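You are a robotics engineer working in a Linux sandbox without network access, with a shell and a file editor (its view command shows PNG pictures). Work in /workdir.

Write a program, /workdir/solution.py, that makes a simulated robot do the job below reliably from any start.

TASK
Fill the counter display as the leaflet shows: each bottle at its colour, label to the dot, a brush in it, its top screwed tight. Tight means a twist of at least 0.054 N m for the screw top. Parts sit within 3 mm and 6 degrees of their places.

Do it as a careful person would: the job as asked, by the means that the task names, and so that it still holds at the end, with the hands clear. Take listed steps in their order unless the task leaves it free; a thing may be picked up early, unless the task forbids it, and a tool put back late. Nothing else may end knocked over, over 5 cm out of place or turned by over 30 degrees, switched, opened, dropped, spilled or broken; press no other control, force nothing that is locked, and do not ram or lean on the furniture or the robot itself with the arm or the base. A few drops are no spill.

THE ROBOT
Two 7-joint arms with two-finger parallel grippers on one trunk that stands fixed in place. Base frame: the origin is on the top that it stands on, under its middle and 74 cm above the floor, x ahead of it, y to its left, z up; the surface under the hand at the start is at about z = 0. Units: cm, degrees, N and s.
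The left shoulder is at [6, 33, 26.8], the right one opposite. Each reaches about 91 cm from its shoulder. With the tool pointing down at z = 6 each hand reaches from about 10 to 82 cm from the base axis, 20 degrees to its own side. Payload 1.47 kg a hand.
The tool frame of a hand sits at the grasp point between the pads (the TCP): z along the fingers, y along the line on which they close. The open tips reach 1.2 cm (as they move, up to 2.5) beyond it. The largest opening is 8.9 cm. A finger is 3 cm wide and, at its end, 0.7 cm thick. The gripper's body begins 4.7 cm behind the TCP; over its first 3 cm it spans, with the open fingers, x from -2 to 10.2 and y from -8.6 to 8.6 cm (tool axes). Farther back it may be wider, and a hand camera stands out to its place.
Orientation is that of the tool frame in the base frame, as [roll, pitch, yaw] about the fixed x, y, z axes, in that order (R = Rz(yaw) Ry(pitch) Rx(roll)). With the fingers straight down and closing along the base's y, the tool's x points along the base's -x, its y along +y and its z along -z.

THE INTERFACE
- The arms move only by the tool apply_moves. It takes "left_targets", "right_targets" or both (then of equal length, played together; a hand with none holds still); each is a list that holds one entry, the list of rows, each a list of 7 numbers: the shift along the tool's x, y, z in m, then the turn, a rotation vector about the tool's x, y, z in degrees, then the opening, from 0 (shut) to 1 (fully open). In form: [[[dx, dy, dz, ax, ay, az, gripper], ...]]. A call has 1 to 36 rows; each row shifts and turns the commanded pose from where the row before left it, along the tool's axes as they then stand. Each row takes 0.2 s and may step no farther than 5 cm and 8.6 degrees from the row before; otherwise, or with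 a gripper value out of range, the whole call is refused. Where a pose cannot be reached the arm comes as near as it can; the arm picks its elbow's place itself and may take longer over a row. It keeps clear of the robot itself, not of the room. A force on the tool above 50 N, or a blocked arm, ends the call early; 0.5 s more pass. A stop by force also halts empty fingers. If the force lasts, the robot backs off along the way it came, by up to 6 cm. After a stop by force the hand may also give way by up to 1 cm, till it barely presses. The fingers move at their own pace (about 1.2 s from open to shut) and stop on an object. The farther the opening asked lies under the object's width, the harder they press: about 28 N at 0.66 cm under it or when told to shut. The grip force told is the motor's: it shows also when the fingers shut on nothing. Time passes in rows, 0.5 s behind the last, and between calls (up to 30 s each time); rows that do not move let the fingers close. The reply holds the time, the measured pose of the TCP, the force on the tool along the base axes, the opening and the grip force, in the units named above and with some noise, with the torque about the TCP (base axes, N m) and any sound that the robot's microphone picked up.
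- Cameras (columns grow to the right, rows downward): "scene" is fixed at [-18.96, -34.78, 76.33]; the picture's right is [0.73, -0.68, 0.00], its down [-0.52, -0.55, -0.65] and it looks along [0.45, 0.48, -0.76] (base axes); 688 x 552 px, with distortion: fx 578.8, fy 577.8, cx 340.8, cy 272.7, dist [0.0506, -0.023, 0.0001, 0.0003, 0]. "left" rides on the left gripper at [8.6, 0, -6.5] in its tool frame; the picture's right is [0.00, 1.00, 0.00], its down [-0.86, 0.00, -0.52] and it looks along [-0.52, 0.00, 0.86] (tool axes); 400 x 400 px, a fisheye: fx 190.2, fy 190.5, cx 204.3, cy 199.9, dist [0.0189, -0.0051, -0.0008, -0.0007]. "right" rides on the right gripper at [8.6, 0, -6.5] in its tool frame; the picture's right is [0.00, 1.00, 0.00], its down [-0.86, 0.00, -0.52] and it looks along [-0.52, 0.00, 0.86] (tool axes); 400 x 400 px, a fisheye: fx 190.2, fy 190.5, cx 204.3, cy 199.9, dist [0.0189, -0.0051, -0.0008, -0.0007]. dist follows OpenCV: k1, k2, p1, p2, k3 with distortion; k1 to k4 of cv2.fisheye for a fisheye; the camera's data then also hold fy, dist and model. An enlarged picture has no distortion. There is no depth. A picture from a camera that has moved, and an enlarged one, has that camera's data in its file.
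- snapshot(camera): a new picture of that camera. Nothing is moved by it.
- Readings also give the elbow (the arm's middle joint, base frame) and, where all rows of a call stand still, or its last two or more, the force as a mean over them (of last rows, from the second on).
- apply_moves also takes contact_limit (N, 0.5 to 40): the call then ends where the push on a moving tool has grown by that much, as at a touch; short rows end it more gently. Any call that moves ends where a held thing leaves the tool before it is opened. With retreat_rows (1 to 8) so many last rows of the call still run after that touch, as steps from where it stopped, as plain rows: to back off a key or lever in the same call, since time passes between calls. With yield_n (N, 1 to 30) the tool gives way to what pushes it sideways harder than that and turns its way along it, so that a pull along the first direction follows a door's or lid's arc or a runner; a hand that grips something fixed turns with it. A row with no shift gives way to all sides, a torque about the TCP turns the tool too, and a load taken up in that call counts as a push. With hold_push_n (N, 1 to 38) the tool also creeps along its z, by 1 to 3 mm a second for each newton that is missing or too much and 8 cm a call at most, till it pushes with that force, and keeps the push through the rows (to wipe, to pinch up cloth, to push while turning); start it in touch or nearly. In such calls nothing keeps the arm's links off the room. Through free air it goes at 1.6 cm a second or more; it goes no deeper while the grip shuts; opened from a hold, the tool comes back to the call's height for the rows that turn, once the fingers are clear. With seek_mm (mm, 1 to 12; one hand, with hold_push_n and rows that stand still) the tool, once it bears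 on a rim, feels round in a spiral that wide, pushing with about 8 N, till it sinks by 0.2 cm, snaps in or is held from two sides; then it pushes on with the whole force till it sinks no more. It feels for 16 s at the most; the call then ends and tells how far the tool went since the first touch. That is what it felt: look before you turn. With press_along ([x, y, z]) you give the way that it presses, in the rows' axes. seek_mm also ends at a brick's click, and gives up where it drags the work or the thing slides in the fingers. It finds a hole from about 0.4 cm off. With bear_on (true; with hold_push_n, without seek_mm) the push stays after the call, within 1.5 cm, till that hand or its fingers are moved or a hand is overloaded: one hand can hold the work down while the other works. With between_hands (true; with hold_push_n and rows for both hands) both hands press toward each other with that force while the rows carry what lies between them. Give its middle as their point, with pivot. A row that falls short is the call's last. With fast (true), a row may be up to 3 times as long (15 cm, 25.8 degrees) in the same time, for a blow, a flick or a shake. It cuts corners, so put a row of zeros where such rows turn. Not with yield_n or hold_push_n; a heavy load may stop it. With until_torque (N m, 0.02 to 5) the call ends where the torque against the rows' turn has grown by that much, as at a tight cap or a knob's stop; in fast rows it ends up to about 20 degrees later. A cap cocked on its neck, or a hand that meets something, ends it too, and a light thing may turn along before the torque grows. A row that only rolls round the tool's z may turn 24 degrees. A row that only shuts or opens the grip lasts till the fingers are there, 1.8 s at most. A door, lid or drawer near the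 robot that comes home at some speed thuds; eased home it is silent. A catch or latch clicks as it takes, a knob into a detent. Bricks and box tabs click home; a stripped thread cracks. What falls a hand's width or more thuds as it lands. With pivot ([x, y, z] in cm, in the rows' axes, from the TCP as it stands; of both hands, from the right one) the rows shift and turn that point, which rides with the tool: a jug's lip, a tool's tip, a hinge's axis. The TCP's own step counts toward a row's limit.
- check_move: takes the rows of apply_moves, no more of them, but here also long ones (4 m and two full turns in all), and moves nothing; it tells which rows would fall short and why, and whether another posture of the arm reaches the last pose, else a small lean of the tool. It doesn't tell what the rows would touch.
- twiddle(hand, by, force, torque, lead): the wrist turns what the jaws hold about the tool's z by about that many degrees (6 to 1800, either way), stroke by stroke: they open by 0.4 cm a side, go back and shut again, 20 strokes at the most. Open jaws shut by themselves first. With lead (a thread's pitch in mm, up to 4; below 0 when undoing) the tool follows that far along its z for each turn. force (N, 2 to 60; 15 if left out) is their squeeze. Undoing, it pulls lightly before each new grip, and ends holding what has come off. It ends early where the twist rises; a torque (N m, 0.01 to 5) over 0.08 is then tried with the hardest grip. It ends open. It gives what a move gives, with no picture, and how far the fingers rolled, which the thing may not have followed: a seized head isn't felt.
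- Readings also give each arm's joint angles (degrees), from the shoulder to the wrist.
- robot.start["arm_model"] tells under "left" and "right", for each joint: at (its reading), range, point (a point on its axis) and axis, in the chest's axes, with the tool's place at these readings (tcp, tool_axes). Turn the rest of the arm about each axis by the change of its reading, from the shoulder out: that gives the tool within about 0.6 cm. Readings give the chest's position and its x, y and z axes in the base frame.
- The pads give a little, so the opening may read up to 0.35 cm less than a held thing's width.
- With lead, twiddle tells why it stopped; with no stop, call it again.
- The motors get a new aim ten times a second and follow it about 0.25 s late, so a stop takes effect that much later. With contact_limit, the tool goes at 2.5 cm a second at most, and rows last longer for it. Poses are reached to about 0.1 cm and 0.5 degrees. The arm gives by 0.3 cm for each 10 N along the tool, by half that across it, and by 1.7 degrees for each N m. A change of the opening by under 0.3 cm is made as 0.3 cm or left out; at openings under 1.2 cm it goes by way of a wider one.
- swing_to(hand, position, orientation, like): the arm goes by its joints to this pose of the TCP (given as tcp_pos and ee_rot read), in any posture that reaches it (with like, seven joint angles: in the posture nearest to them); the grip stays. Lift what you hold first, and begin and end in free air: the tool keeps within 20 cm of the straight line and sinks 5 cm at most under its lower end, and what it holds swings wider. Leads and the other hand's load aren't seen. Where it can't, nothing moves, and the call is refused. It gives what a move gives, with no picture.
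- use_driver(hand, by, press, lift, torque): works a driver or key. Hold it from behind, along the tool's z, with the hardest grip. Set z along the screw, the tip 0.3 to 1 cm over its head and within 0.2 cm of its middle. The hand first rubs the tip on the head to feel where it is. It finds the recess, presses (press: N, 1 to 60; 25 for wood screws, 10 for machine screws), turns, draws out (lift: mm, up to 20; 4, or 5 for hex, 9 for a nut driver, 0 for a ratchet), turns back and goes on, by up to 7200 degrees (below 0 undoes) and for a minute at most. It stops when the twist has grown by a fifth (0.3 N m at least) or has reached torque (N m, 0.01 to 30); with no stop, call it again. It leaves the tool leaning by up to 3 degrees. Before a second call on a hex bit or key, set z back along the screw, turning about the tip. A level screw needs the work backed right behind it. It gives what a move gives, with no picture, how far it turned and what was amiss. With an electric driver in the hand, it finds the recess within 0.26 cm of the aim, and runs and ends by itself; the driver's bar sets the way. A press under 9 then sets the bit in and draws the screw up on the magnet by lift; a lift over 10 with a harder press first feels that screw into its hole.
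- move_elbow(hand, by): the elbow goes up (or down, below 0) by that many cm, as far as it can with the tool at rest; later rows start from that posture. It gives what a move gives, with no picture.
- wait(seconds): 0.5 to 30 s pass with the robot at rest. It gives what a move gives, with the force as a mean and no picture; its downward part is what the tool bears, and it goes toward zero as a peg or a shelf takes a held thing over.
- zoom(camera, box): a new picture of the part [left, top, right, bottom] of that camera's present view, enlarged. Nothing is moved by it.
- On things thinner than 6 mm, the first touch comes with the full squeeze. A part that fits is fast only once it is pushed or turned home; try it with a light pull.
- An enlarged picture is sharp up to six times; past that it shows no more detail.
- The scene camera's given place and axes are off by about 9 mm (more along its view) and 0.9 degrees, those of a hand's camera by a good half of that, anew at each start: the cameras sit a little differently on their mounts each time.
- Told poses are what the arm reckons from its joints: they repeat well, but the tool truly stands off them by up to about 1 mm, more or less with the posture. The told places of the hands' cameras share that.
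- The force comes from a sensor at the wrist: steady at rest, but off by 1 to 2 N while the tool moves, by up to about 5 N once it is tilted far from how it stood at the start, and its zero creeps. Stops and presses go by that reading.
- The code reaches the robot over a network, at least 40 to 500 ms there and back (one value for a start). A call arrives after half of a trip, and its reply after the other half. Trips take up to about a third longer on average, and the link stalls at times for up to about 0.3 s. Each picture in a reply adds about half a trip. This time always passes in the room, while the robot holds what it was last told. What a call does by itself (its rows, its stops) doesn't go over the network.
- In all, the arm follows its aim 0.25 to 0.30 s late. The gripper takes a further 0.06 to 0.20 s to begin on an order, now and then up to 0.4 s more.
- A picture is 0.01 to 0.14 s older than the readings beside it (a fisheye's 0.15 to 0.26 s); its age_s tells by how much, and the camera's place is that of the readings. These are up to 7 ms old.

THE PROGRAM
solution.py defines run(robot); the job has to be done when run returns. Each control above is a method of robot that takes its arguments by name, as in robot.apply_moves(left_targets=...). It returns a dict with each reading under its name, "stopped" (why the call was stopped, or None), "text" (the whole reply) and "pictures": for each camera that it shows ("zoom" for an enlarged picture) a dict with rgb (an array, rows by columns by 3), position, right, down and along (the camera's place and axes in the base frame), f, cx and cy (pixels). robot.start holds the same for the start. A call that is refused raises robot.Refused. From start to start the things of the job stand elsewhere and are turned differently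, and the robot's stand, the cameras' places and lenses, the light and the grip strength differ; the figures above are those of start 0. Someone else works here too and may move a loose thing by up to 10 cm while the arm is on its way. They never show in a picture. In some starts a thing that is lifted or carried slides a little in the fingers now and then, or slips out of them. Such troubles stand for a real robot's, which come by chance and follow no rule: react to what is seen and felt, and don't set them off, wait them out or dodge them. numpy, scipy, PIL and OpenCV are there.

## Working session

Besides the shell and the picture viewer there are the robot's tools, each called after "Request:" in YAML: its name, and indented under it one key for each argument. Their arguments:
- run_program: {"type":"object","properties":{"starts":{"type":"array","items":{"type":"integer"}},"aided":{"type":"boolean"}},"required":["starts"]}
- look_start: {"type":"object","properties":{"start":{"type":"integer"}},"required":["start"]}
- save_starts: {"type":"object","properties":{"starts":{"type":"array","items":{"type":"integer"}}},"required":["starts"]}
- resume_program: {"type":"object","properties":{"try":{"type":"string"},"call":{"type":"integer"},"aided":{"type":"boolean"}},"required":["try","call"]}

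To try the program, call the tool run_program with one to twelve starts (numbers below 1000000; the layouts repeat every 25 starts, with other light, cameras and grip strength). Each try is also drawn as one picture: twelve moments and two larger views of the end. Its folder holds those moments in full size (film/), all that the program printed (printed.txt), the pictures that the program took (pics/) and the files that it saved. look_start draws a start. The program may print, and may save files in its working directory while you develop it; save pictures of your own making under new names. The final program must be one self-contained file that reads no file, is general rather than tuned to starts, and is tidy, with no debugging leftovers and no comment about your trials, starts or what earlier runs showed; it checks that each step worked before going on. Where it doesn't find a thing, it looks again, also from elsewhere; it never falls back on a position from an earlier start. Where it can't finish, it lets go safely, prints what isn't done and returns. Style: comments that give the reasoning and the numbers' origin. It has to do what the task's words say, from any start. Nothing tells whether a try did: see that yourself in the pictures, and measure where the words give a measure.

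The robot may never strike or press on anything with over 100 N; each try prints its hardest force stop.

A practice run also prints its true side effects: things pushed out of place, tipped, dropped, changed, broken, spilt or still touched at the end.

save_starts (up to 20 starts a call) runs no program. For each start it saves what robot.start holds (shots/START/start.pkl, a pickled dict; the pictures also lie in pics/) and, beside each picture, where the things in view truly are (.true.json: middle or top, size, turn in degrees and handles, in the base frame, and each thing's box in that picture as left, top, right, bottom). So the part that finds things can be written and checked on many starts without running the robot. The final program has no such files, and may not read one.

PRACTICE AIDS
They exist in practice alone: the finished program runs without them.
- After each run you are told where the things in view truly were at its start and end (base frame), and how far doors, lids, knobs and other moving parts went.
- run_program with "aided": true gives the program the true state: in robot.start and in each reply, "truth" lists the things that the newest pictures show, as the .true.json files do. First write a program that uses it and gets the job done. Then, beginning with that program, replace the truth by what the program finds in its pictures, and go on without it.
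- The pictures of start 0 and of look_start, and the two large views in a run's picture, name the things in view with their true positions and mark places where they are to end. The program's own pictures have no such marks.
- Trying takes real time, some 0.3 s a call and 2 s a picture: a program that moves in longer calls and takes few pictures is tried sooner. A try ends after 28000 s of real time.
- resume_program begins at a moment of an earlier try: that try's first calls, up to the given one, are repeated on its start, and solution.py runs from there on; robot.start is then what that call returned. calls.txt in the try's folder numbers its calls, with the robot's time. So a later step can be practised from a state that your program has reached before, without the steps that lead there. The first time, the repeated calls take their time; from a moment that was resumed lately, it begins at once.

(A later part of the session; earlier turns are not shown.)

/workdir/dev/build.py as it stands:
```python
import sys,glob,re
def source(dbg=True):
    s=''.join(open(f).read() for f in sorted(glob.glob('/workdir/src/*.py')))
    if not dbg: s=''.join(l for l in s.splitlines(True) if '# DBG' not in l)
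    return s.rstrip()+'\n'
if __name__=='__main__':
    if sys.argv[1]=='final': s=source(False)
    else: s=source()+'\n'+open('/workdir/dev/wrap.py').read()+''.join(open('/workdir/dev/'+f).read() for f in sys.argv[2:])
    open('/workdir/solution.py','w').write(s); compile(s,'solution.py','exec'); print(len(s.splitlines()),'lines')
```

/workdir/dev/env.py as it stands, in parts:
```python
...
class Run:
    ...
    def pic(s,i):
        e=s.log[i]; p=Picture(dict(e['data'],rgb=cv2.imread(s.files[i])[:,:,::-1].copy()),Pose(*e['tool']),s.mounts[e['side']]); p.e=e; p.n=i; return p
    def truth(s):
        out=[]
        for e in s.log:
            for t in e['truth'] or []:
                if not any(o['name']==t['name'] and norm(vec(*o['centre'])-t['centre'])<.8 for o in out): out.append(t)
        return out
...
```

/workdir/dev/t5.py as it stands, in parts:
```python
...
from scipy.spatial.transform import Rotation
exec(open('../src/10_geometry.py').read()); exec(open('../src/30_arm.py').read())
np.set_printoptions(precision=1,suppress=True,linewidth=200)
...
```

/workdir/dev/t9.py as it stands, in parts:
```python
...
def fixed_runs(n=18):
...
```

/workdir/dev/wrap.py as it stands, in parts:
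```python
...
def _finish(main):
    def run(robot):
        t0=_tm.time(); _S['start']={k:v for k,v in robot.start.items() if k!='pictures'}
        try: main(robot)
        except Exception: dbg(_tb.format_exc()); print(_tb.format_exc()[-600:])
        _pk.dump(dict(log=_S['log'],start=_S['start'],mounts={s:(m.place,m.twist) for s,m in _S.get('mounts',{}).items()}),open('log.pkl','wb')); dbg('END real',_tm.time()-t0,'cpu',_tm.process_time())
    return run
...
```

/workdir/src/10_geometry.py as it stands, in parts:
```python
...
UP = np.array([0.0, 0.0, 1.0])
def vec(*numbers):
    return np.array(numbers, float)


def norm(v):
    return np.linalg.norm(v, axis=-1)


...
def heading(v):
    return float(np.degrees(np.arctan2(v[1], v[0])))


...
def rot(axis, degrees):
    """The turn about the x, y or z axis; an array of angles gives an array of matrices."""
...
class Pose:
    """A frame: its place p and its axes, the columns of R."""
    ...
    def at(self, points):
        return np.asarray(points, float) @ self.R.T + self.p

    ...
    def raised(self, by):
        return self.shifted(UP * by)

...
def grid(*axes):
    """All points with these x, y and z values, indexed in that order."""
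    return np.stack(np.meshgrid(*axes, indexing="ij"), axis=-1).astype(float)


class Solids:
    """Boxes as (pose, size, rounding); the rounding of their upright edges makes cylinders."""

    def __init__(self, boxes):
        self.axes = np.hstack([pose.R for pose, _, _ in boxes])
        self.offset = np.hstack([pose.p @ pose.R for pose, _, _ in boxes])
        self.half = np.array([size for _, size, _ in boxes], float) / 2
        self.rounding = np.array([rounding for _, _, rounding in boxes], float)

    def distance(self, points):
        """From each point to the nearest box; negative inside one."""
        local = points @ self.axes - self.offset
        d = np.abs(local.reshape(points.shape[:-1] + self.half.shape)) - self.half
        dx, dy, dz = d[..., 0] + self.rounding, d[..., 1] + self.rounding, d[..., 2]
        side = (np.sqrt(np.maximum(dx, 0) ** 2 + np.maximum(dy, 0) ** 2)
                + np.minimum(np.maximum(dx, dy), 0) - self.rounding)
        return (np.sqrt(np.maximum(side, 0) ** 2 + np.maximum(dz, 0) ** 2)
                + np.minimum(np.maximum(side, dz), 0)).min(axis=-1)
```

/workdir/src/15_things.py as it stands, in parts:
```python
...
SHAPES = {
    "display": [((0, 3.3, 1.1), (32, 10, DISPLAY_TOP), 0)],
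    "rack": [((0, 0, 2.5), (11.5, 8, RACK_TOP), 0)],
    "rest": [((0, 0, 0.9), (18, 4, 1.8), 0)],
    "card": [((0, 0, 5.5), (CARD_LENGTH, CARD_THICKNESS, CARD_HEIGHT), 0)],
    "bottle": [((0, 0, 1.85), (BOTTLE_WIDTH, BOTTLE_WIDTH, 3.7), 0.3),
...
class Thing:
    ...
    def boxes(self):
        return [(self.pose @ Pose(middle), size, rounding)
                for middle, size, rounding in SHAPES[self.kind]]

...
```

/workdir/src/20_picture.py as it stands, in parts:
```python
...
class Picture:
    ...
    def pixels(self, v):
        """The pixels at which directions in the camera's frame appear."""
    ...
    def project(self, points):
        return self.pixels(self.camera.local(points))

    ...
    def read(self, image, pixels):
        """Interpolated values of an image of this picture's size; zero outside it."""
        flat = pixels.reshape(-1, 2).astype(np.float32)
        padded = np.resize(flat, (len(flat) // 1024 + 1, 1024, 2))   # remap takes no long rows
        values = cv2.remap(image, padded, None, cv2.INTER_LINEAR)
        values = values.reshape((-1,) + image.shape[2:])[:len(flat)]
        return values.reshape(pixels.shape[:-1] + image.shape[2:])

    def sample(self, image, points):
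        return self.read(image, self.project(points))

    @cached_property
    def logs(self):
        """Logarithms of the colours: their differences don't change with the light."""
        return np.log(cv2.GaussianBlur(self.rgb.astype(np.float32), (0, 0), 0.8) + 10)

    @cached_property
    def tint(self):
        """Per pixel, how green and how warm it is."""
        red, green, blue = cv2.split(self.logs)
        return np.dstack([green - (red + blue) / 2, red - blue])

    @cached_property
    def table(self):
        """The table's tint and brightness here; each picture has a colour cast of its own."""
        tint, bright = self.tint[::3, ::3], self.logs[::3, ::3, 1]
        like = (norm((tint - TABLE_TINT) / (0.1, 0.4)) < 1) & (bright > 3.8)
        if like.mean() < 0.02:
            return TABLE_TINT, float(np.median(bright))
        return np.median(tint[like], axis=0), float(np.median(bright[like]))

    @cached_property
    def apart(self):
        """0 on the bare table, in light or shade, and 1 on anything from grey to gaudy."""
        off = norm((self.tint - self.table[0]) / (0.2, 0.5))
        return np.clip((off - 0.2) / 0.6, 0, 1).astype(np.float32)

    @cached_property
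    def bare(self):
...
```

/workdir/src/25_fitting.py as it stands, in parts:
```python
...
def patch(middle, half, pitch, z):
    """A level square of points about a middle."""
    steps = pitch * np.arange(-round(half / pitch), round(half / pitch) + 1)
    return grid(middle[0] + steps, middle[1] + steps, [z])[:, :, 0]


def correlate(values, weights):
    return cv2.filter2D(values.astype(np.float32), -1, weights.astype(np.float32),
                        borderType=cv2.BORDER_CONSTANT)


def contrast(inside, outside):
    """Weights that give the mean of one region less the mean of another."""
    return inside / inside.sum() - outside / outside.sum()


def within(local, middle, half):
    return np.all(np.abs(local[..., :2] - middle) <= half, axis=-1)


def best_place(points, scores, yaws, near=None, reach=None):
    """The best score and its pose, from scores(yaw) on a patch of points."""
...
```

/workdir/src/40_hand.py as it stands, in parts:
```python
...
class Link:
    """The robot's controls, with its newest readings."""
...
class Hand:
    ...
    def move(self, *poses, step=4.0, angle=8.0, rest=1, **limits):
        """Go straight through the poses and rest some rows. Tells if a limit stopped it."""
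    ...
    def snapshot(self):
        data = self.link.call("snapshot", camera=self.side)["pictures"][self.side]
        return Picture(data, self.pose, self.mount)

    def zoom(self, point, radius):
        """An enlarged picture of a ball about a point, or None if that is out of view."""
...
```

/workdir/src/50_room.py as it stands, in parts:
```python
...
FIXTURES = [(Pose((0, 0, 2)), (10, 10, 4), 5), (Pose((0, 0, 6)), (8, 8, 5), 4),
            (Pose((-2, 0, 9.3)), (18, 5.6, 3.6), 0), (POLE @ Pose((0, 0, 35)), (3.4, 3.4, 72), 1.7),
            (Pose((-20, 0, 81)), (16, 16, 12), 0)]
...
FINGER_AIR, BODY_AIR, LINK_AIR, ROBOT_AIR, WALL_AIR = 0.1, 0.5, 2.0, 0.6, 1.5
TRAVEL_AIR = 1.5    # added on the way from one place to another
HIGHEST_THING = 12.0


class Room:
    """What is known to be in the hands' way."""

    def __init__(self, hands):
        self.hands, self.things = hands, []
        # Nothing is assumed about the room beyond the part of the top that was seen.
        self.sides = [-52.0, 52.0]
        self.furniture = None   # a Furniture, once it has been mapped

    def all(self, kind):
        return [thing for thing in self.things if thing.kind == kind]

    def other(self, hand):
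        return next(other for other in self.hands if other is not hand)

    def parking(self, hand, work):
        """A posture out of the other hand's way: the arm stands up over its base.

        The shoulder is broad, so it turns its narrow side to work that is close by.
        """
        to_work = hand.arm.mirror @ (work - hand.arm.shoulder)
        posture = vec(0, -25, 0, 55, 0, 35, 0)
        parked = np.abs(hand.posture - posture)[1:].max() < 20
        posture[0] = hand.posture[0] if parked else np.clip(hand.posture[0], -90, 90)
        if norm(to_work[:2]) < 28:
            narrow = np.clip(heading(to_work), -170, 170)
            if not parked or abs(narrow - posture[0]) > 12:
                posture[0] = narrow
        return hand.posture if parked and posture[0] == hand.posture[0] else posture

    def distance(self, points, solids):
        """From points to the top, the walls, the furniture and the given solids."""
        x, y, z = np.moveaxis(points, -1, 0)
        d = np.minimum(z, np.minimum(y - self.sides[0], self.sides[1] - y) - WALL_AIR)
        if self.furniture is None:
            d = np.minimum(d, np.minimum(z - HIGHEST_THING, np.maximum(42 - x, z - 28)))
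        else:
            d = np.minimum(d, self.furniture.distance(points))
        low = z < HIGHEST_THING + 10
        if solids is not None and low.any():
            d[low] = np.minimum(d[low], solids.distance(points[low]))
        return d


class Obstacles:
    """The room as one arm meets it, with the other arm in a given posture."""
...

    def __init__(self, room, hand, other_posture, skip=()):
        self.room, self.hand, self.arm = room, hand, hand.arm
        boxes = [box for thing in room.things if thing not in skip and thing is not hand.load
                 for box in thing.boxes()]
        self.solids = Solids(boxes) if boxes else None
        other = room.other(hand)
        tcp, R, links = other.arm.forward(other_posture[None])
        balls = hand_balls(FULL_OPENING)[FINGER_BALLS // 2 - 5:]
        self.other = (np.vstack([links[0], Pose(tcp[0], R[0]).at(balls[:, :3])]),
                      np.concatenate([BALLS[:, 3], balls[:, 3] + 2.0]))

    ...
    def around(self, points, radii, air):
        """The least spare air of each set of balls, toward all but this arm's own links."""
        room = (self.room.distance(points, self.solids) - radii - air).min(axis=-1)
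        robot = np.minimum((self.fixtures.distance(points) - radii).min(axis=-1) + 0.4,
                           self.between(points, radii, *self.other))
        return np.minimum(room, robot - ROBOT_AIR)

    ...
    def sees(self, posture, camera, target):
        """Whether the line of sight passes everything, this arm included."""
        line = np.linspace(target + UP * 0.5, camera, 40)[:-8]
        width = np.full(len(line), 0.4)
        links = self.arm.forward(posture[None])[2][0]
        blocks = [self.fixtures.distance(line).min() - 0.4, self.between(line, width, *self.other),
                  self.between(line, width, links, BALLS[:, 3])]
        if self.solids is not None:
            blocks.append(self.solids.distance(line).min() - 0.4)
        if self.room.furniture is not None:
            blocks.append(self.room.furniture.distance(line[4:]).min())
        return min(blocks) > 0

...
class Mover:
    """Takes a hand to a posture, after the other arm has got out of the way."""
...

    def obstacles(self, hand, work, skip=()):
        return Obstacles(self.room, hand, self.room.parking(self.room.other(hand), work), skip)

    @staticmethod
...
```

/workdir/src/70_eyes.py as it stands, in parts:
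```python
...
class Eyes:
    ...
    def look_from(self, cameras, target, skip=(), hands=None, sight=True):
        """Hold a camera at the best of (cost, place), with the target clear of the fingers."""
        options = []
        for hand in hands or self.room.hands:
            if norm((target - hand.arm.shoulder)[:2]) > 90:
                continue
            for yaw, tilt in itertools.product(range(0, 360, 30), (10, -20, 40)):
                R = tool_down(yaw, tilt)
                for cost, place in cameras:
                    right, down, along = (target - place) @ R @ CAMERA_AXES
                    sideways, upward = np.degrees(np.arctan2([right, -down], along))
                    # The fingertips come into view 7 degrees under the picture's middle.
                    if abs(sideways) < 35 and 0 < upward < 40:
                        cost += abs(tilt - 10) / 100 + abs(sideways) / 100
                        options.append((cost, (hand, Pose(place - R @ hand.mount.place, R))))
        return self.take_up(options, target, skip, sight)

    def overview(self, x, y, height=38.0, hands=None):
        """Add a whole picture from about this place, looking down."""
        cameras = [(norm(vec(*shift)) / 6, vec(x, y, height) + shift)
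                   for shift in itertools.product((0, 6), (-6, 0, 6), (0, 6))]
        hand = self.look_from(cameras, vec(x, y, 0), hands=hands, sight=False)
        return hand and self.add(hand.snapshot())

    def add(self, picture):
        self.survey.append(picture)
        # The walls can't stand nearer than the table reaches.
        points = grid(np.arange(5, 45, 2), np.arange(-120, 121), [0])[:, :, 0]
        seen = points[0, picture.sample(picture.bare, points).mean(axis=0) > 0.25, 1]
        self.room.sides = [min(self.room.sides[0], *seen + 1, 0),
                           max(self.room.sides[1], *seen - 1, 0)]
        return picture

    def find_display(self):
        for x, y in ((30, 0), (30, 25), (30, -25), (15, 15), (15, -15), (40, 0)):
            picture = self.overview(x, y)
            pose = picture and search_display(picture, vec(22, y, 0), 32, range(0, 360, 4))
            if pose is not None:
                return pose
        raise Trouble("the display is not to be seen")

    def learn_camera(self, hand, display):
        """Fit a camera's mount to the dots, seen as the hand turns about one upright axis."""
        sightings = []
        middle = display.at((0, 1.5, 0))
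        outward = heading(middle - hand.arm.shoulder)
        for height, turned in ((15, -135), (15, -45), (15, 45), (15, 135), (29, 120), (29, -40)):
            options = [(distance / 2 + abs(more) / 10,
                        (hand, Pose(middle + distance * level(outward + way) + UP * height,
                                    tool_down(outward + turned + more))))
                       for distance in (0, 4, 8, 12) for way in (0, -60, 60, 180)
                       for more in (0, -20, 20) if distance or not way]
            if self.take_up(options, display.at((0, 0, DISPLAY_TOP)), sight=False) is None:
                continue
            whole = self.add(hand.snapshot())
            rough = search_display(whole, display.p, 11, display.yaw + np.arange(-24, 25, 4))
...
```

View /workdir/view/a.png

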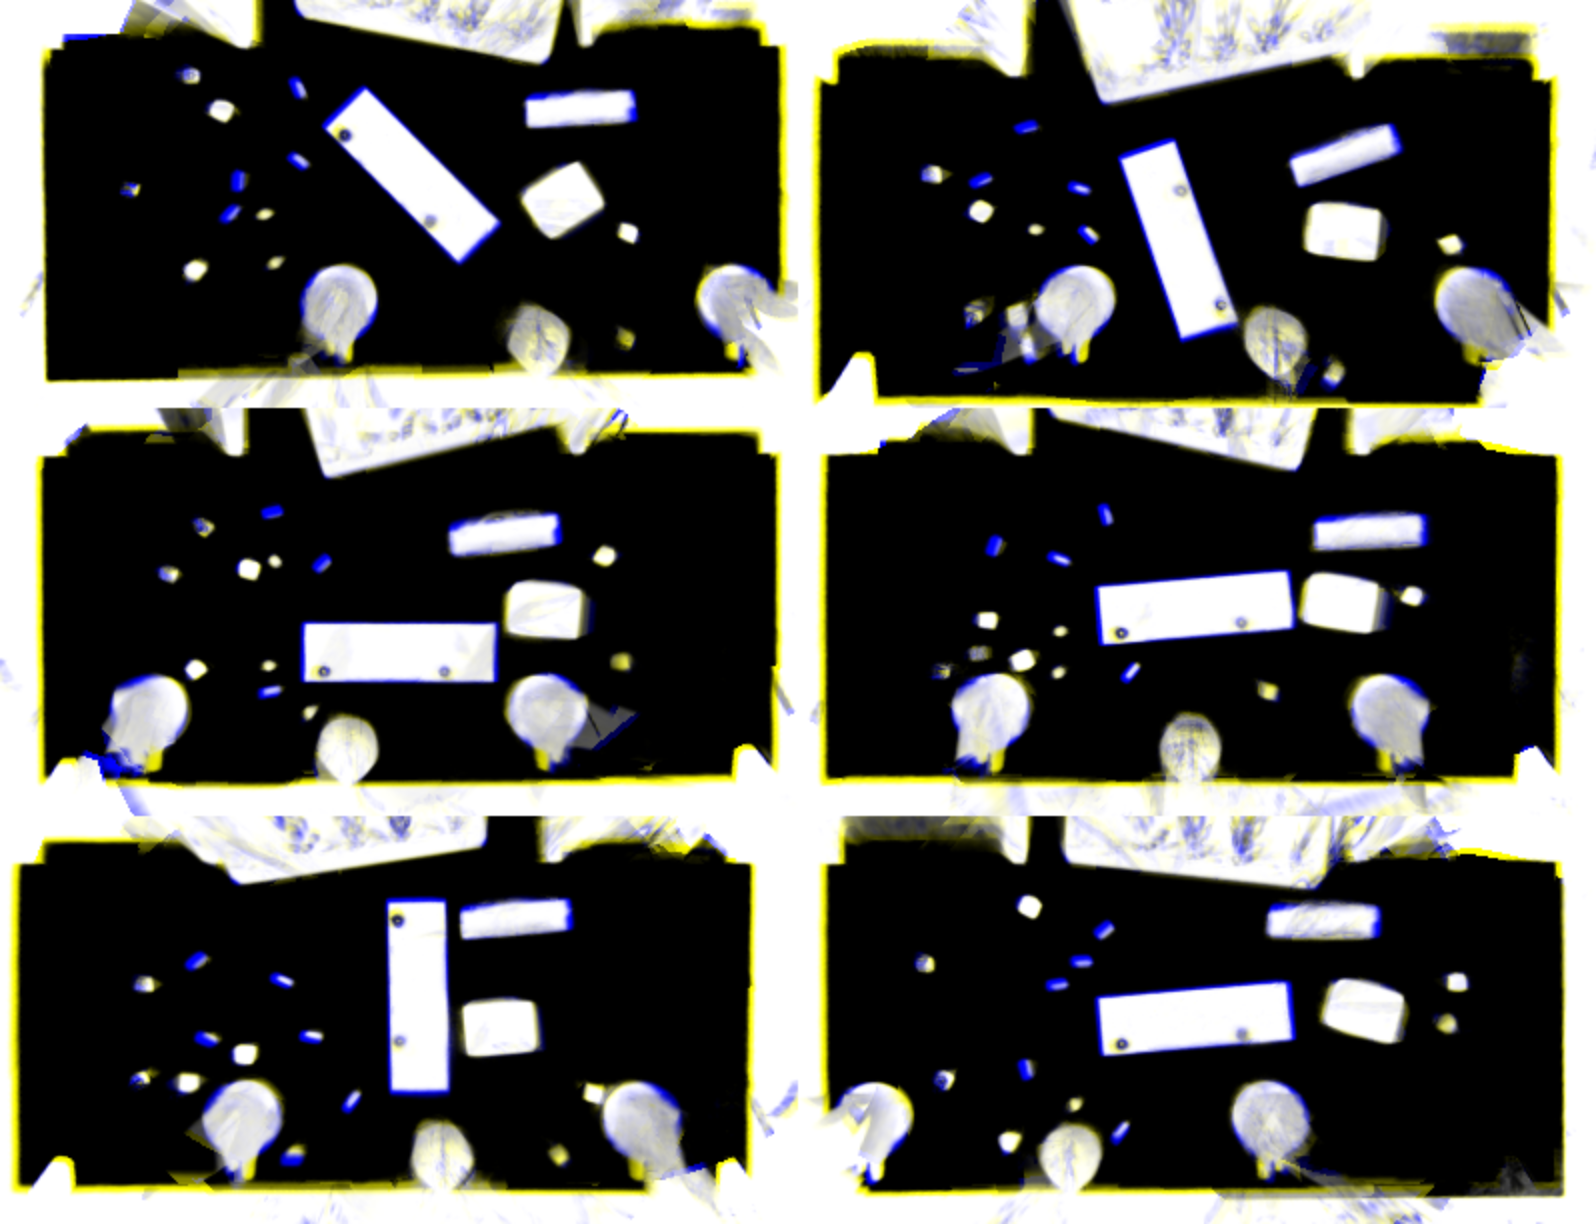

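```bash
cd /workdir; python3 - <<'E'
import re
def sub(f,a,b):
    s=open(f).read(); assert s.count(a)==1,(f,a,s.count(a)); open(f,'w').write(s.replace(a,b))
sub('src/20_picture.py','''    @cached_property
    def apart(self):
        """0 on the bare table, in light or shade, and 1 on anything from grey to gaudy."""
        off = norm((self.tint - self.table[0]) / (0.2, 0.5))
        return np.clip((off - 0.2) / 0.6, 0, 1).astype(np.float32)

    @cached_property
    def bare(self):
        """1 where the bare table is seen for certain; dark pixels have no sure tint."""
        bare = (self.apart < 0.4) & (self.logs[..., 1] > 3.5)
''','''    @cached_property
    def tinted(self):
        """0 on the bare table, in light or shade, and 1 on anything from grey to gaudy."""
        off = norm((self.tint - self.table[0]) / (0.2, 0.5))
        return np.clip((off - 0.2) / 0.6, 0, 1).astype(np.float32)

    @cached_property
    def apart(self):
        """As tinted, but also high on green things: they are darker than the table by them."""
        bright, weight = self.logs[..., 1], self.bare + 1e-3
        blur = 8 if self.fisheye is not None else 60
        around = (cv2.stackBlur(bright * weight, (6 * blur + 1,) * 2)
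                  / cv2.stackBlur(weight, (6 * blur + 1,) * 2))
        return np.maximum(self.tinted, np.clip((np.abs(around - bright) - 0.15) / 0.35, 0, 1))

    @cached_property
    def bare(self):
        """1 where the table's tint is seen for certain; dark pixels have no sure tint."""
        bare = (self.tinted < 0.4) & (self.logs[..., 1] > 3.5)
''')
sub('src/50_room.py','''    def distance(self, points, solids):
        """From points to the top, the walls, the furniture and the given solids."""
        x, y, z = np.moveaxis(points, -1, 0)
        d = np.minimum(z, np.minimum(y - self.sides[0], self.sides[1] - y) - WALL_AIR)
''','''    def distance(self, points, solids, floor):
        """From points to a floor, the walls, the furniture and the given solids."""
        x, y, z = np.moveaxis(points, -1, 0)
        d = np.minimum(z - floor, np.minimum(y - self.sides[0], self.sides[1] - y) - WALL_AIR)
''')
sub('src/50_room.py','''np.maximum(42 - x, z - 28)))''','''np.maximum(FURNITURE_FROM - x, z - FURNITURE_HEIGHT)))''')
sub('src/50_room.py','''HIGHEST_THING = 12.0
''','''HIGHEST_THING = 12.0
# Away from its work a hand stays over the height of a bottle, as one may have been moved.
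TRAVEL_FLOOR = 5.2
# The leaflet's stand and the risers stand along the far side of the table.
FURNITURE_FROM, FURNITURE_HEIGHT = 40.0, 28.0


class Furniture:
    """All the space on the far side through which no picture has seen the table or a thing."""

    def __init__(self, pictures, things):
        self.corner = vec(FURNITURE_FROM - 12, -110, 0.5)
        cells = grid(np.arange(62), np.arange(221), np.arange(FURNITURE_HEIGHT + 12)) + self.corner
        filled = (cells[..., 0] >= FURNITURE_FROM) & (cells[..., 2] < FURNITURE_HEIGHT)
        for picture in pictures:
            camera = picture.camera
            depth = cv2.erode(picture.bare, np.ones((2, 2))) * 1000
            for pose, size, _ in (box for thing in things for box in thing.boxes()):
                corners = pose.at(box_corners(vec(*size) + 1.4))
                if pose.p[0] > FURNITURE_FROM - 15 and camera.local(corners)[:, 2].min() > 3:
                    cover = np.zeros_like(depth)
                    cv2.fillConvexPoly(cover, cv2.convexHull(np.int32(picture.project(corners))),
                                       norm(pose.p - camera.p) + max(size) / 2 + 1)
                    depth = np.maximum(depth, cover)
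            depth = cv2.erode(depth, np.ones((2, 2)))
            seen = cells[filled]
            filled[filled] = picture.sample(depth, seen) < norm(seen - camera.p)
        # What stands on the table is broad; lone cells are the pictures' grain.
        filled = ndimage.binary_opening(filled, np.ones((2, 2, 1)))
        self.field = ndimage.distance_transform_edt(~filled) - 0.8

    def distance(self, points):
        cells = np.moveaxis(points - self.corner, -1, 0)
        return ndimage.map_coordinates(self.field, cells, order=1, mode="nearest")
''')
sub('src/50_room.py','''    def __init__(self, room, hand, other_posture, skip=()):
        self.room, self.hand, self.arm = room, hand, hand.arm
''','''    def __init__(self, room, hand, other_posture, skip=(), floor=TRAVEL_FLOOR):
        self.room, self.hand, self.arm, self.floor = room, hand, hand.arm, floor
''')
sub('src/50_room.py','self.room.distance(points, self.solids) -','self.room.distance(points, self.solids, self.floor) -')
sub('src/50_room.py','''    def obstacles(self, hand, work, skip=()):
        return Obstacles(self.room, hand, self.room.parking(self.room.other(hand), work), skip)
''','''    def obstacles(self, hand, work, skip=(), floor=TRAVEL_FLOOR):
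        parked = self.room.parking(self.room.other(hand), work)
        return Obstacles(self.room, hand, parked, skip, floor)
''')
sub('src/10_geometry.py','''class Solids:''','''def box_corners(size):
    return grid(*[(-side / 2, side / 2) for side in size]).reshape(-1, 3)


class Solids:''')
sub('src/70_eyes.py','''        """Fit a camera's mount to the dots, seen as the hand turns about one upright axis."""
        sightings = []
        middle = display.at((0, 1.5, 0))
        outward = heading(middle - hand.arm.shoulder)
        for height, turned in ((15, -135), (15, -45), (15, 45), (15, 135), (29, 120), (29, -40)):
''','''        """Fit a camera's mount to the dots.

        Turning the hand shows where the camera sits beside the tool's axis, two heights
        show how far back, and going along the row shows how it is turned.
        """
        sightings = []
        for along, height, turned in ((-4, 15, -135), (4, 15, -45), (-4, 15, 45), (4, 15, 135),
                                      (-17, 28, 120), (17, 28, 60), (0, 28, -60)):
            middle = display.at((along, 1.5, 0))
            outward = heading(display.p - hand.arm.shoulder)
''')
sub('src/70_eyes.py','''        self.room.sides = [min(self.room.sides[0], *seen + 1, 0),
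                           max(self.room.sides[1], *seen - 1, 0)]''','''        self.room.sides = [min([self.room.sides[0], *seen + 1]),
                           max([self.room.sides[1], *seen - 1])]''')
sub('src/70_eyes.py','''                        cost += abs(tilt - 10) / 100 + abs(sideways) / 100
                        options.append((cost, (hand, Pose(place - R @ hand.mount.place, R))))''','''                        options.append((cost + (abs(tilt - 10) + abs(sideways)) / 100,
                                        (hand, Pose(place - R @ hand.mount.place, R))))''')
E
cat > src/65_map.py <<'E'
# ======================================================================================
# A map of the table from many whole pictures
# ======================================================================================

class TableMap:
    """Where something stands: a place that looks bare from a few sides is empty."""

    PITCH = 0.33

    def __init__(self, pictures, xs=(-12, 56), ys=(-95, 95)):
        self.points = grid(np.arange(*xs, self.PITCH), np.arange(*ys, self.PITCH), [0])[:, :, 0]
        # Lying tops show at the lower level, and white bottles best at the upper one.
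        self.low, self.high = (self.level(pictures, z) for z in (1.0, 2.4))

    def level(self, pictures, z):
        """The mean over the three tenths of the views that show the least there."""
        views = np.full((len(pictures) + 1,) + self.points.shape[:2], np.nan, np.float32)
        for view, picture in zip(views, pictures):
            v = picture.camera.local(self.points + UP * z)
            seen = (v[..., 2] > 0.52 * norm(v)) & (norm(v) < 62)
            view[seen] = picture.read(picture.apart, picture.pixels(v[seen]))
        count = np.maximum(np.isfinite(views).sum(axis=0) * 3 // 10, 1)
        sums = np.cumsum(np.sort(np.nan_to_num(views, nan=1.0), axis=0), axis=0)
        return np.take_along_axis(sums, count[None] - 1, axis=0)[0] / count

    def explained(self, things, margin):
        """The cells that belong to the robot or to one of these things."""
        solids = Solids(FIXTURES + [box for thing in things for box in thing.boxes()])
        return np.array([np.minimum(solids.distance(row + UP), solids.distance(row + 3 * UP))
                         for row in self.points]) < margin

    def find_block(self, kind, things, near=None, reach=None):
        """The pose of the rack or of the card's rest, by its footprint; or None."""
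        half = vec(*SHAPES[kind][0][1][:2]) / 2
        unexplained = self.low * ~self.explained(things, 0.6)
        kernel = patch((0, 0), half[0] + 3.5, self.PITCH, 0)

        def scores(yaw):
            local = kernel @ rot("z", yaw)
            rim = within(local, 0, half + 1.7) & ~within(local, 0, half + 0.3)
            return correlate(unexplained, contrast(within(local, 0, half), rim))

        score, pose = best_place(self.points, scores, range(-180, 0, 3), near, reach)
        dbg("block", kind, score, pose.p, pose.yaw)  # DBG
        return pose if score > 0.62 else None

    def spots(self, things):
        """Scores and places of small things that aren't among these, the likeliest first."""
        there = np.maximum(self.low, self.high) * ~self.explained(things, 0.7)
        radius = norm(patch((0, 0), 3.4, self.PITCH, 0))
        score = correlate(there, contrast(radius < 0.95, (radius > 2.4) & (radius < 3.4)))
        # The table's edges and the furniture are no small things.
        disc = np.uint8(radius < 3.4)
        broad = cv2.morphologyEx(np.uint8(there > 0.5), cv2.MORPH_OPEN, disc, borderValue=1)
        score *= 1 - 0.7 * cv2.dilate(broad, np.ones((9, 9)))
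        peaks = (score == ndimage.maximum_filter(score, 9)) & (score > 0.12)
        return sorted(zip(score[peaks], self.points[peaks]), key=lambda spot: -spot[0])


E
cat > dev/t11.py <<'E'
from t9 import *
dbg=print
import env; env.dbg=print
ims=[]
for r in fixed_runs():
    P=[r.pic(i) for i,e in enumerate(r.log) if e['data'].get('model')=='fisheye']
    t=time.time(); M=TableMap(P); T=[Thing('display',r.display)]; t1=time.time()
    for k in('rack','rest'): T.append(Thing(k,M.find_block(k,T)))
    t2=time.time(); S=M.spots(T); t3=time.time()
    print(r.n,[(o['centre'],o['yaw']) for o in r.truth() if 'card' in o['name']],np.array([s for s,_ in S[:18]]),[p[:2].round().tolist() for _,p in S[12:16]])
    T.append(Thing('card',T[-1].pose.raised(.6))); T+=[Thing('bottle',Pose(p)) for _,p in S[:12]]
    F=Furniture(P,T); print(np.diff([t,t1,t2,t3,time.time()]))
    h=(F.field<0); h=(h*np.arange(h.shape[2])).max(2); im=cv2.applyColorMap(np.uint8(h*9),cv2.COLORMAP_JET)
    for o in T: im[int(o.pose.p[0]-F.corner[0]) if o.pose.p[0]>F.corner[0] else 0,int(o.pose.p[1]+110)]=255
    ims.append(cv2.resize(im[::-1,::-1],None,fx=3,fy=3,interpolation=0))
cv2.imwrite('/workdir/view/a.png',np.vstack([np.hstack(ims[k:k+2]) for k in(0,2,4)]))
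E
cd dev; python3 t11.py
```

```text
block rack 0.7976292371749878 [23.31 -3.92  0.  ] -63.0
block rest 0.7410421967506409 [38.16 -6.89  0.  ] -84.0
0 [([37.8, -7.2, 6.1], -87.0)] [1.   0.99 0.98 0.97 0.96 0.94 0.93 0.82 0.79 0.76 0.71 0.68 0.64 0.38 0.37 0.36 0.34 0.31] [[49.0, -8.0], [18.0, -4.0], [12.0, -28.0], [41.0, 1.0]]
[0.71 0.76 0.08 0.75]
block rack 0.8777562975883484 [ 18.03 -11.18   0.  ] -96.00000000000001
block rest 0.701869010925293 [ 30.9  -11.51   0.  ] -72.0
5 [([30.5, -11.5, 6.1], -71.0)] [0.99 0.98 0.95 0.94 0.93 0.93 0.9  0.77 0.73 0.73 0.68 0.66 0.65 0.4  0.4  0.31 0.28 0.25] [[4.0, 49.0], [-4.0, 50.0], [-6.0, -2.0], [4.0, -42.0]]
[0.62 0.74 0.07 0.79]
block rack 0.8511117696762085 [ 22.98 -32.3    0.  ] -90.0
block rest 0.7118045091629028 [ 54.33 -54.74   0.  ] -93.0
6 [([35.0, -26.1, 6.1], -84.0)] [1.   0.99 0.99 0.94 0.93 0.92 0.87 0.79 0.77 0.76 0.74 0.7  0.69 0.6  0.59 0.58 0.57 0.52] [[37.0, 23.0], [38.0, -34.0], [33.0, -18.0], [35.0, -34.0]]
[0.64 0.78 0.08 0.78]
block rack 0.8360818028450012 [ 23.97 -24.38   0.  ] -99.0
block rest 0.7148172855377197 [ 35.85 -29.66   0.  ] -87.0
13 [([35.6, -29.7, 6.1], -88.0)] [1.   0.96 0.96 0.96 0.96 0.95 0.94 0.91 0.83 0.79 0.78 0.71 0.59 0.55 0.46 0.41 0.39 0.26] [[16.0, 35.0], [12.0, 41.0], [-0.0, -56.0], [49.0, 27.0]]
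[0.7  0.79 0.08 0.78]
block rack 0.8470427989959717 [21.33 -9.53  0.  ] -90.0
block rest 0.7202818393707275 [54.33 53.83  0.  ] -93.0
20 [([39.0, -12.2, 6.1], -85.0)] [0.98 0.98 0.96 0.96 0.95 0.94 0.94 0.93 0.92 0.91 0.91 0.82 0.66 0.61 0.6  0.59 0.59 0.51] [[-1.0, 63.0], [38.0, -20.0], [41.0, -20.0], [40.0, -4.0]]
[0.68 0.77 0.08 0.67]
block rack 0.8293501138687134 [ 24.3  -48.47   0.  ] -105.00000000000001
block rest 0.6904428005218506 [ 38.82 -41.87   0.  ] -87.0
24 [([38.4, -42.0, 6.1], -90.0)] [1.   0.99 0.99 0.97 0.96 0.96 0.96 0.91 0.89 0.84 0.84 0.79 0.7  0.39 0.32 0.31 0.3  0.26] [[49.0, 9.0], [-1.0, -37.0], [41.0, -34.0], [20.0, -55.0]]
[0.65 0.79 0.08 0.75]
```

View /workdir/view/a.png

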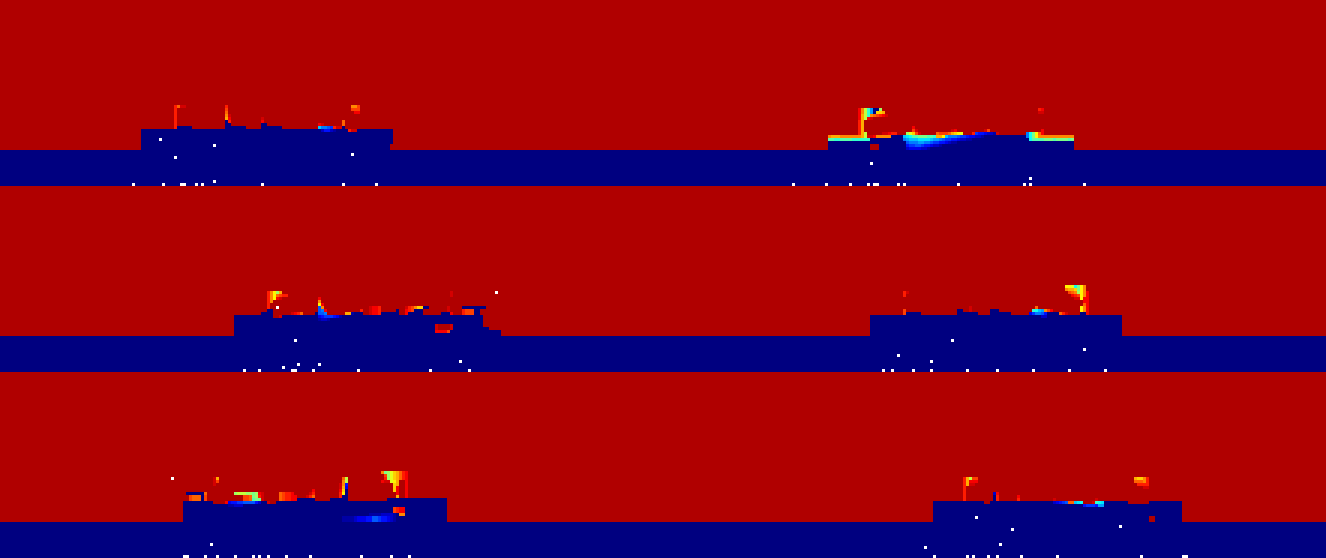

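```bash
cd /workdir; cat > dev/ed.py <<'E'
def sub(f,a,b):
    f='/workdir/src/'+f; s=open(f).read(); assert s.count(a)==1,(f,a,s.count(a)); open(f,'w').write(s.replace(a,b))
def cut(f,a,b,new):
    """replace from the start of a up to (not including) b"""
    f='/workdir/src/'+f; s=open(f).read(); assert s.count(a)==1,(f,a,s.count(a)); i=s.index(a); j=s.index(b,i+1) if b else len(s); open(f,'w').write(s[:i]+new+s[j:])
E
cd dev; python3 - <<'E'
from ed import *
cut('50_room.py','        # What stands on the table is broad','        self.field =','''        # Small clouds in the air are only where the hands stood in the way of each view.
        parts, _ = ndimage.label(ndimage.binary_opening(filled, np.ones((2, 2, 1))))
        filled = (parts > 0) & (np.bincount(parts.ravel())[parts] > 1000)
''')
cut('50_room.py','''        if self.room.furniture is not None:
            blocks''','        return min(blocks)','')
cut('65_map.py','        # Lying tops show','    def explained','''        # Lying tops show at the lower level, and white bottles best at the upper one.
        self.sharp, self.low = self.level(pictures, 1.0)
        _, self.high = self.level(pictures, 2.4)

    def level(self, pictures, z):
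        """The least that any view shows, and the mean of the three tenths that show least."""
        views = np.full((len(pictures) + 1,) + self.points.shape[:2], np.nan, np.float32)
        for view, picture in zip(views, pictures):
            v = picture.camera.local(self.points + UP * z)
            seen = (v[..., 2] > 0.52 * norm(v)) & (norm(v) < 62)
            view[seen] = picture.read(picture.apart, picture.pixels(v[seen]))
        count = np.maximum(np.isfinite(views).sum(axis=0) * 3 // 10, 1)
        sums = np.cumsum(np.sort(np.nan_to_num(views, nan=1.0), axis=0), axis=0)
        return sums[0], np.take_along_axis(sums, count[None] - 1, axis=0)[0] / count

''')
sub('65_map.py','unexplained = self.low * ~self.explained(things, 0.6)','''# Less one, so that the space beyond the map counts as filled.
        unexplained = np.minimum(1.5 * self.sharp, 1) * ~self.explained(things, 0.6) - 1''')
sub('65_map.py','correlate(there, contrast','correlate(there - 1, contrast')
sub('65_map.py','range(-180, 0, 3)','range(-180, 0, 2)')
E
python3 t11.py | grep -v '^\['
cat > e13.py <<'E'
def main(robot):
    L=Link(robot); H=[Hand(L,s) for s in('left','right')]; room=Room(H); M=Mover(room); E=Eyes(room,M)
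    for h in H:
        if h.pose.p[2]<33: h.move(h.pose.raised(33-h.pose.p[2]))
        E.add(h.snapshot())
    D=E.find_display(); y=D.p[1]; dbg(D.p,D.yaw)
    first=M.working
    for h in(first,room.other(first)):
        s=1 if h.side=='left' else -1
        try: D=E.learn_camera(h,D)
        except Trouble as e: dbg('TROUBLE',e)
        for x,dy in[(46,8),(46,34),(22,36)]: dbg(x,dy,bool(E.overview(x,y+s*dy,hands=[h])))
        dbg(bool(E.overview(12,s*14,hands=[h])))
    dbg(room.sides)
    T=room.things; T.append(Thing('display',D)); TM=TableMap(E.survey)
    for k in('rack','rest'): T.append(Thing(k,TM.find_block(k,T)))
    T.append(Thing('card',T[-1].pose.raised(.6)))
    room.furniture=Furniture(E.survey,T)
    S=TM.spots(T)[:13]; dbg(np.array([s for s,_ in S]))
    def view(c,az,el,rad=5,skip=()):
        cams=[]
        for e,d in itertools.product((90,70,50,35),(20,27)):
            for a in (range(0,360,30) if e<90 else [0]):
                v=level(a)*np.cos(np.radians(e))+UP*np.sin(np.radians(e)); w=level(az)*np.cos(np.radians(el))+UP*np.sin(np.radians(el))
                cams.append((np.degrees(np.arccos(min(1,v@w)))/12+(d-20)/10,c+d*v))
        h=E.look_from(cams,c,skip)
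        if h is None: dbg('no view',c); return az
        h.zoom(c,rad); return heading(h.pose.at(h.mount.place)-c)
    view(T[1].pose.p+UP*5.5,0,90,9,[T[1]]); view(T[2].pose.p+UP*1.8,0,90,12,T[2:4]); view(T[2].pose.p+UP*6,180,50,12,T[2:4]); view(T[2].pose.p+UP*6,0,70,12,T[2:4])
    for s,p in sorted(S,key=lambda s:s[1][1]):
        c=p+UP*1.7; dbg('spot',s,p)
        view(c,0,90); a=view(c,heading(vec(28,y,0)-c)+70,45); view(c,a+180,45)
run=_finish(main)
E
cd ..; python3 dev/build.py dev e13.py
```

```text
block rack 0.8490208983421326 [22.98 -3.92  0.  ] -56.0
block rest 0.7363893389701843 [38.16 -7.22  0.  ] -88.0
0 [([37.8, -7.2, 6.1], -87.0)] [1.   0.99 0.98 0.97 0.96 0.94 0.93 0.82 0.79 0.76 0.71 0.68 0.64 0.37 0.34 0.3  0.27 0.23] [[49.0, -8.0], [12.0, -28.0], [6.0, 2.0], [26.0, 1.0]]
block rack 0.9249135851860046 [ 18.03 -11.18   0.  ] -98.0
block rest 0.7438033819198608 [ 30.57 -11.51   0.  ] -74.0
5 [([30.5, -11.5, 6.1], -71.0)] [0.99 0.98 0.95 0.94 0.93 0.93 0.9  0.77 0.73 0.73 0.68 0.66 0.65 0.4  0.4  0.36 0.31 0.28] [[4.0, 49.0], [-4.0, 50.0], [-6.0, -2.0], [35.0, -13.0]]
block rack 0.9189752340316772 [ 22.65 -32.3    0.  ] -90.0
block rest 0.7420501708984375 [ 35.19 -26.03   0.  ] -84.0
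6 [([35.0, -26.1, 6.1], -84.0)] [1.   0.99 0.99 0.94 0.93 0.92 0.87 0.79 0.77 0.76 0.74 0.7  0.69 0.52 0.46 0.39 0.32 0.29] [[37.0, 23.0], [-2.0, 38.0], [0.0, -66.0], [39.0, -28.0]]
block rack 0.9379639625549316 [ 23.97 -24.71   0.  ] -100.0
block rest 0.7836214303970337 [ 35.85 -29.66   0.  ] -88.0
13 [([35.6, -29.7, 6.1], -88.0)] [1.   0.96 0.96 0.96 0.96 0.95 0.94 0.91 0.83 0.79 0.78 0.71 0.59 0.55 0.46 0.41 0.35 0.26] [[16.0, 35.0], [12.0, 41.0], [-0.0, -56.0], [49.0, 27.0]]
block rack 0.9224033951759338 [21.33 -9.2   0.  ] -90.0
block rest 0.7277938723564148 [ 39.15 -12.17   0.  ] -84.0
20 [([39.0, -12.2, 6.1], -85.0)] [0.98 0.98 0.96 0.96 0.95 0.94 0.94 0.93 0.92 0.91 0.91 0.82 0.66 0.51 0.35 0.35 0.32 0.29] [[-1.0, 63.0], [-0.0, -38.0], [5.0, 3.0], [43.0, -13.0]]
block rack 0.9404454827308655 [ 24.3  -48.47   0.  ] -108.0
block rest 0.7664406895637512 [ 38.82 -41.87   0.  ] -88.0
24 [([38.4, -42.0, 6.1], -90.0)] [1.   0.99 0.99 0.97 0.96 0.96 0.96 0.91 0.89 0.84 0.84 0.79 0.7  0.39 0.37 0.28 0.22 0.2 ] [[49.0, 9.0], [-1.0, -37.0], [20.0, -55.0], [36.0, -47.0]]
1329 lines
```

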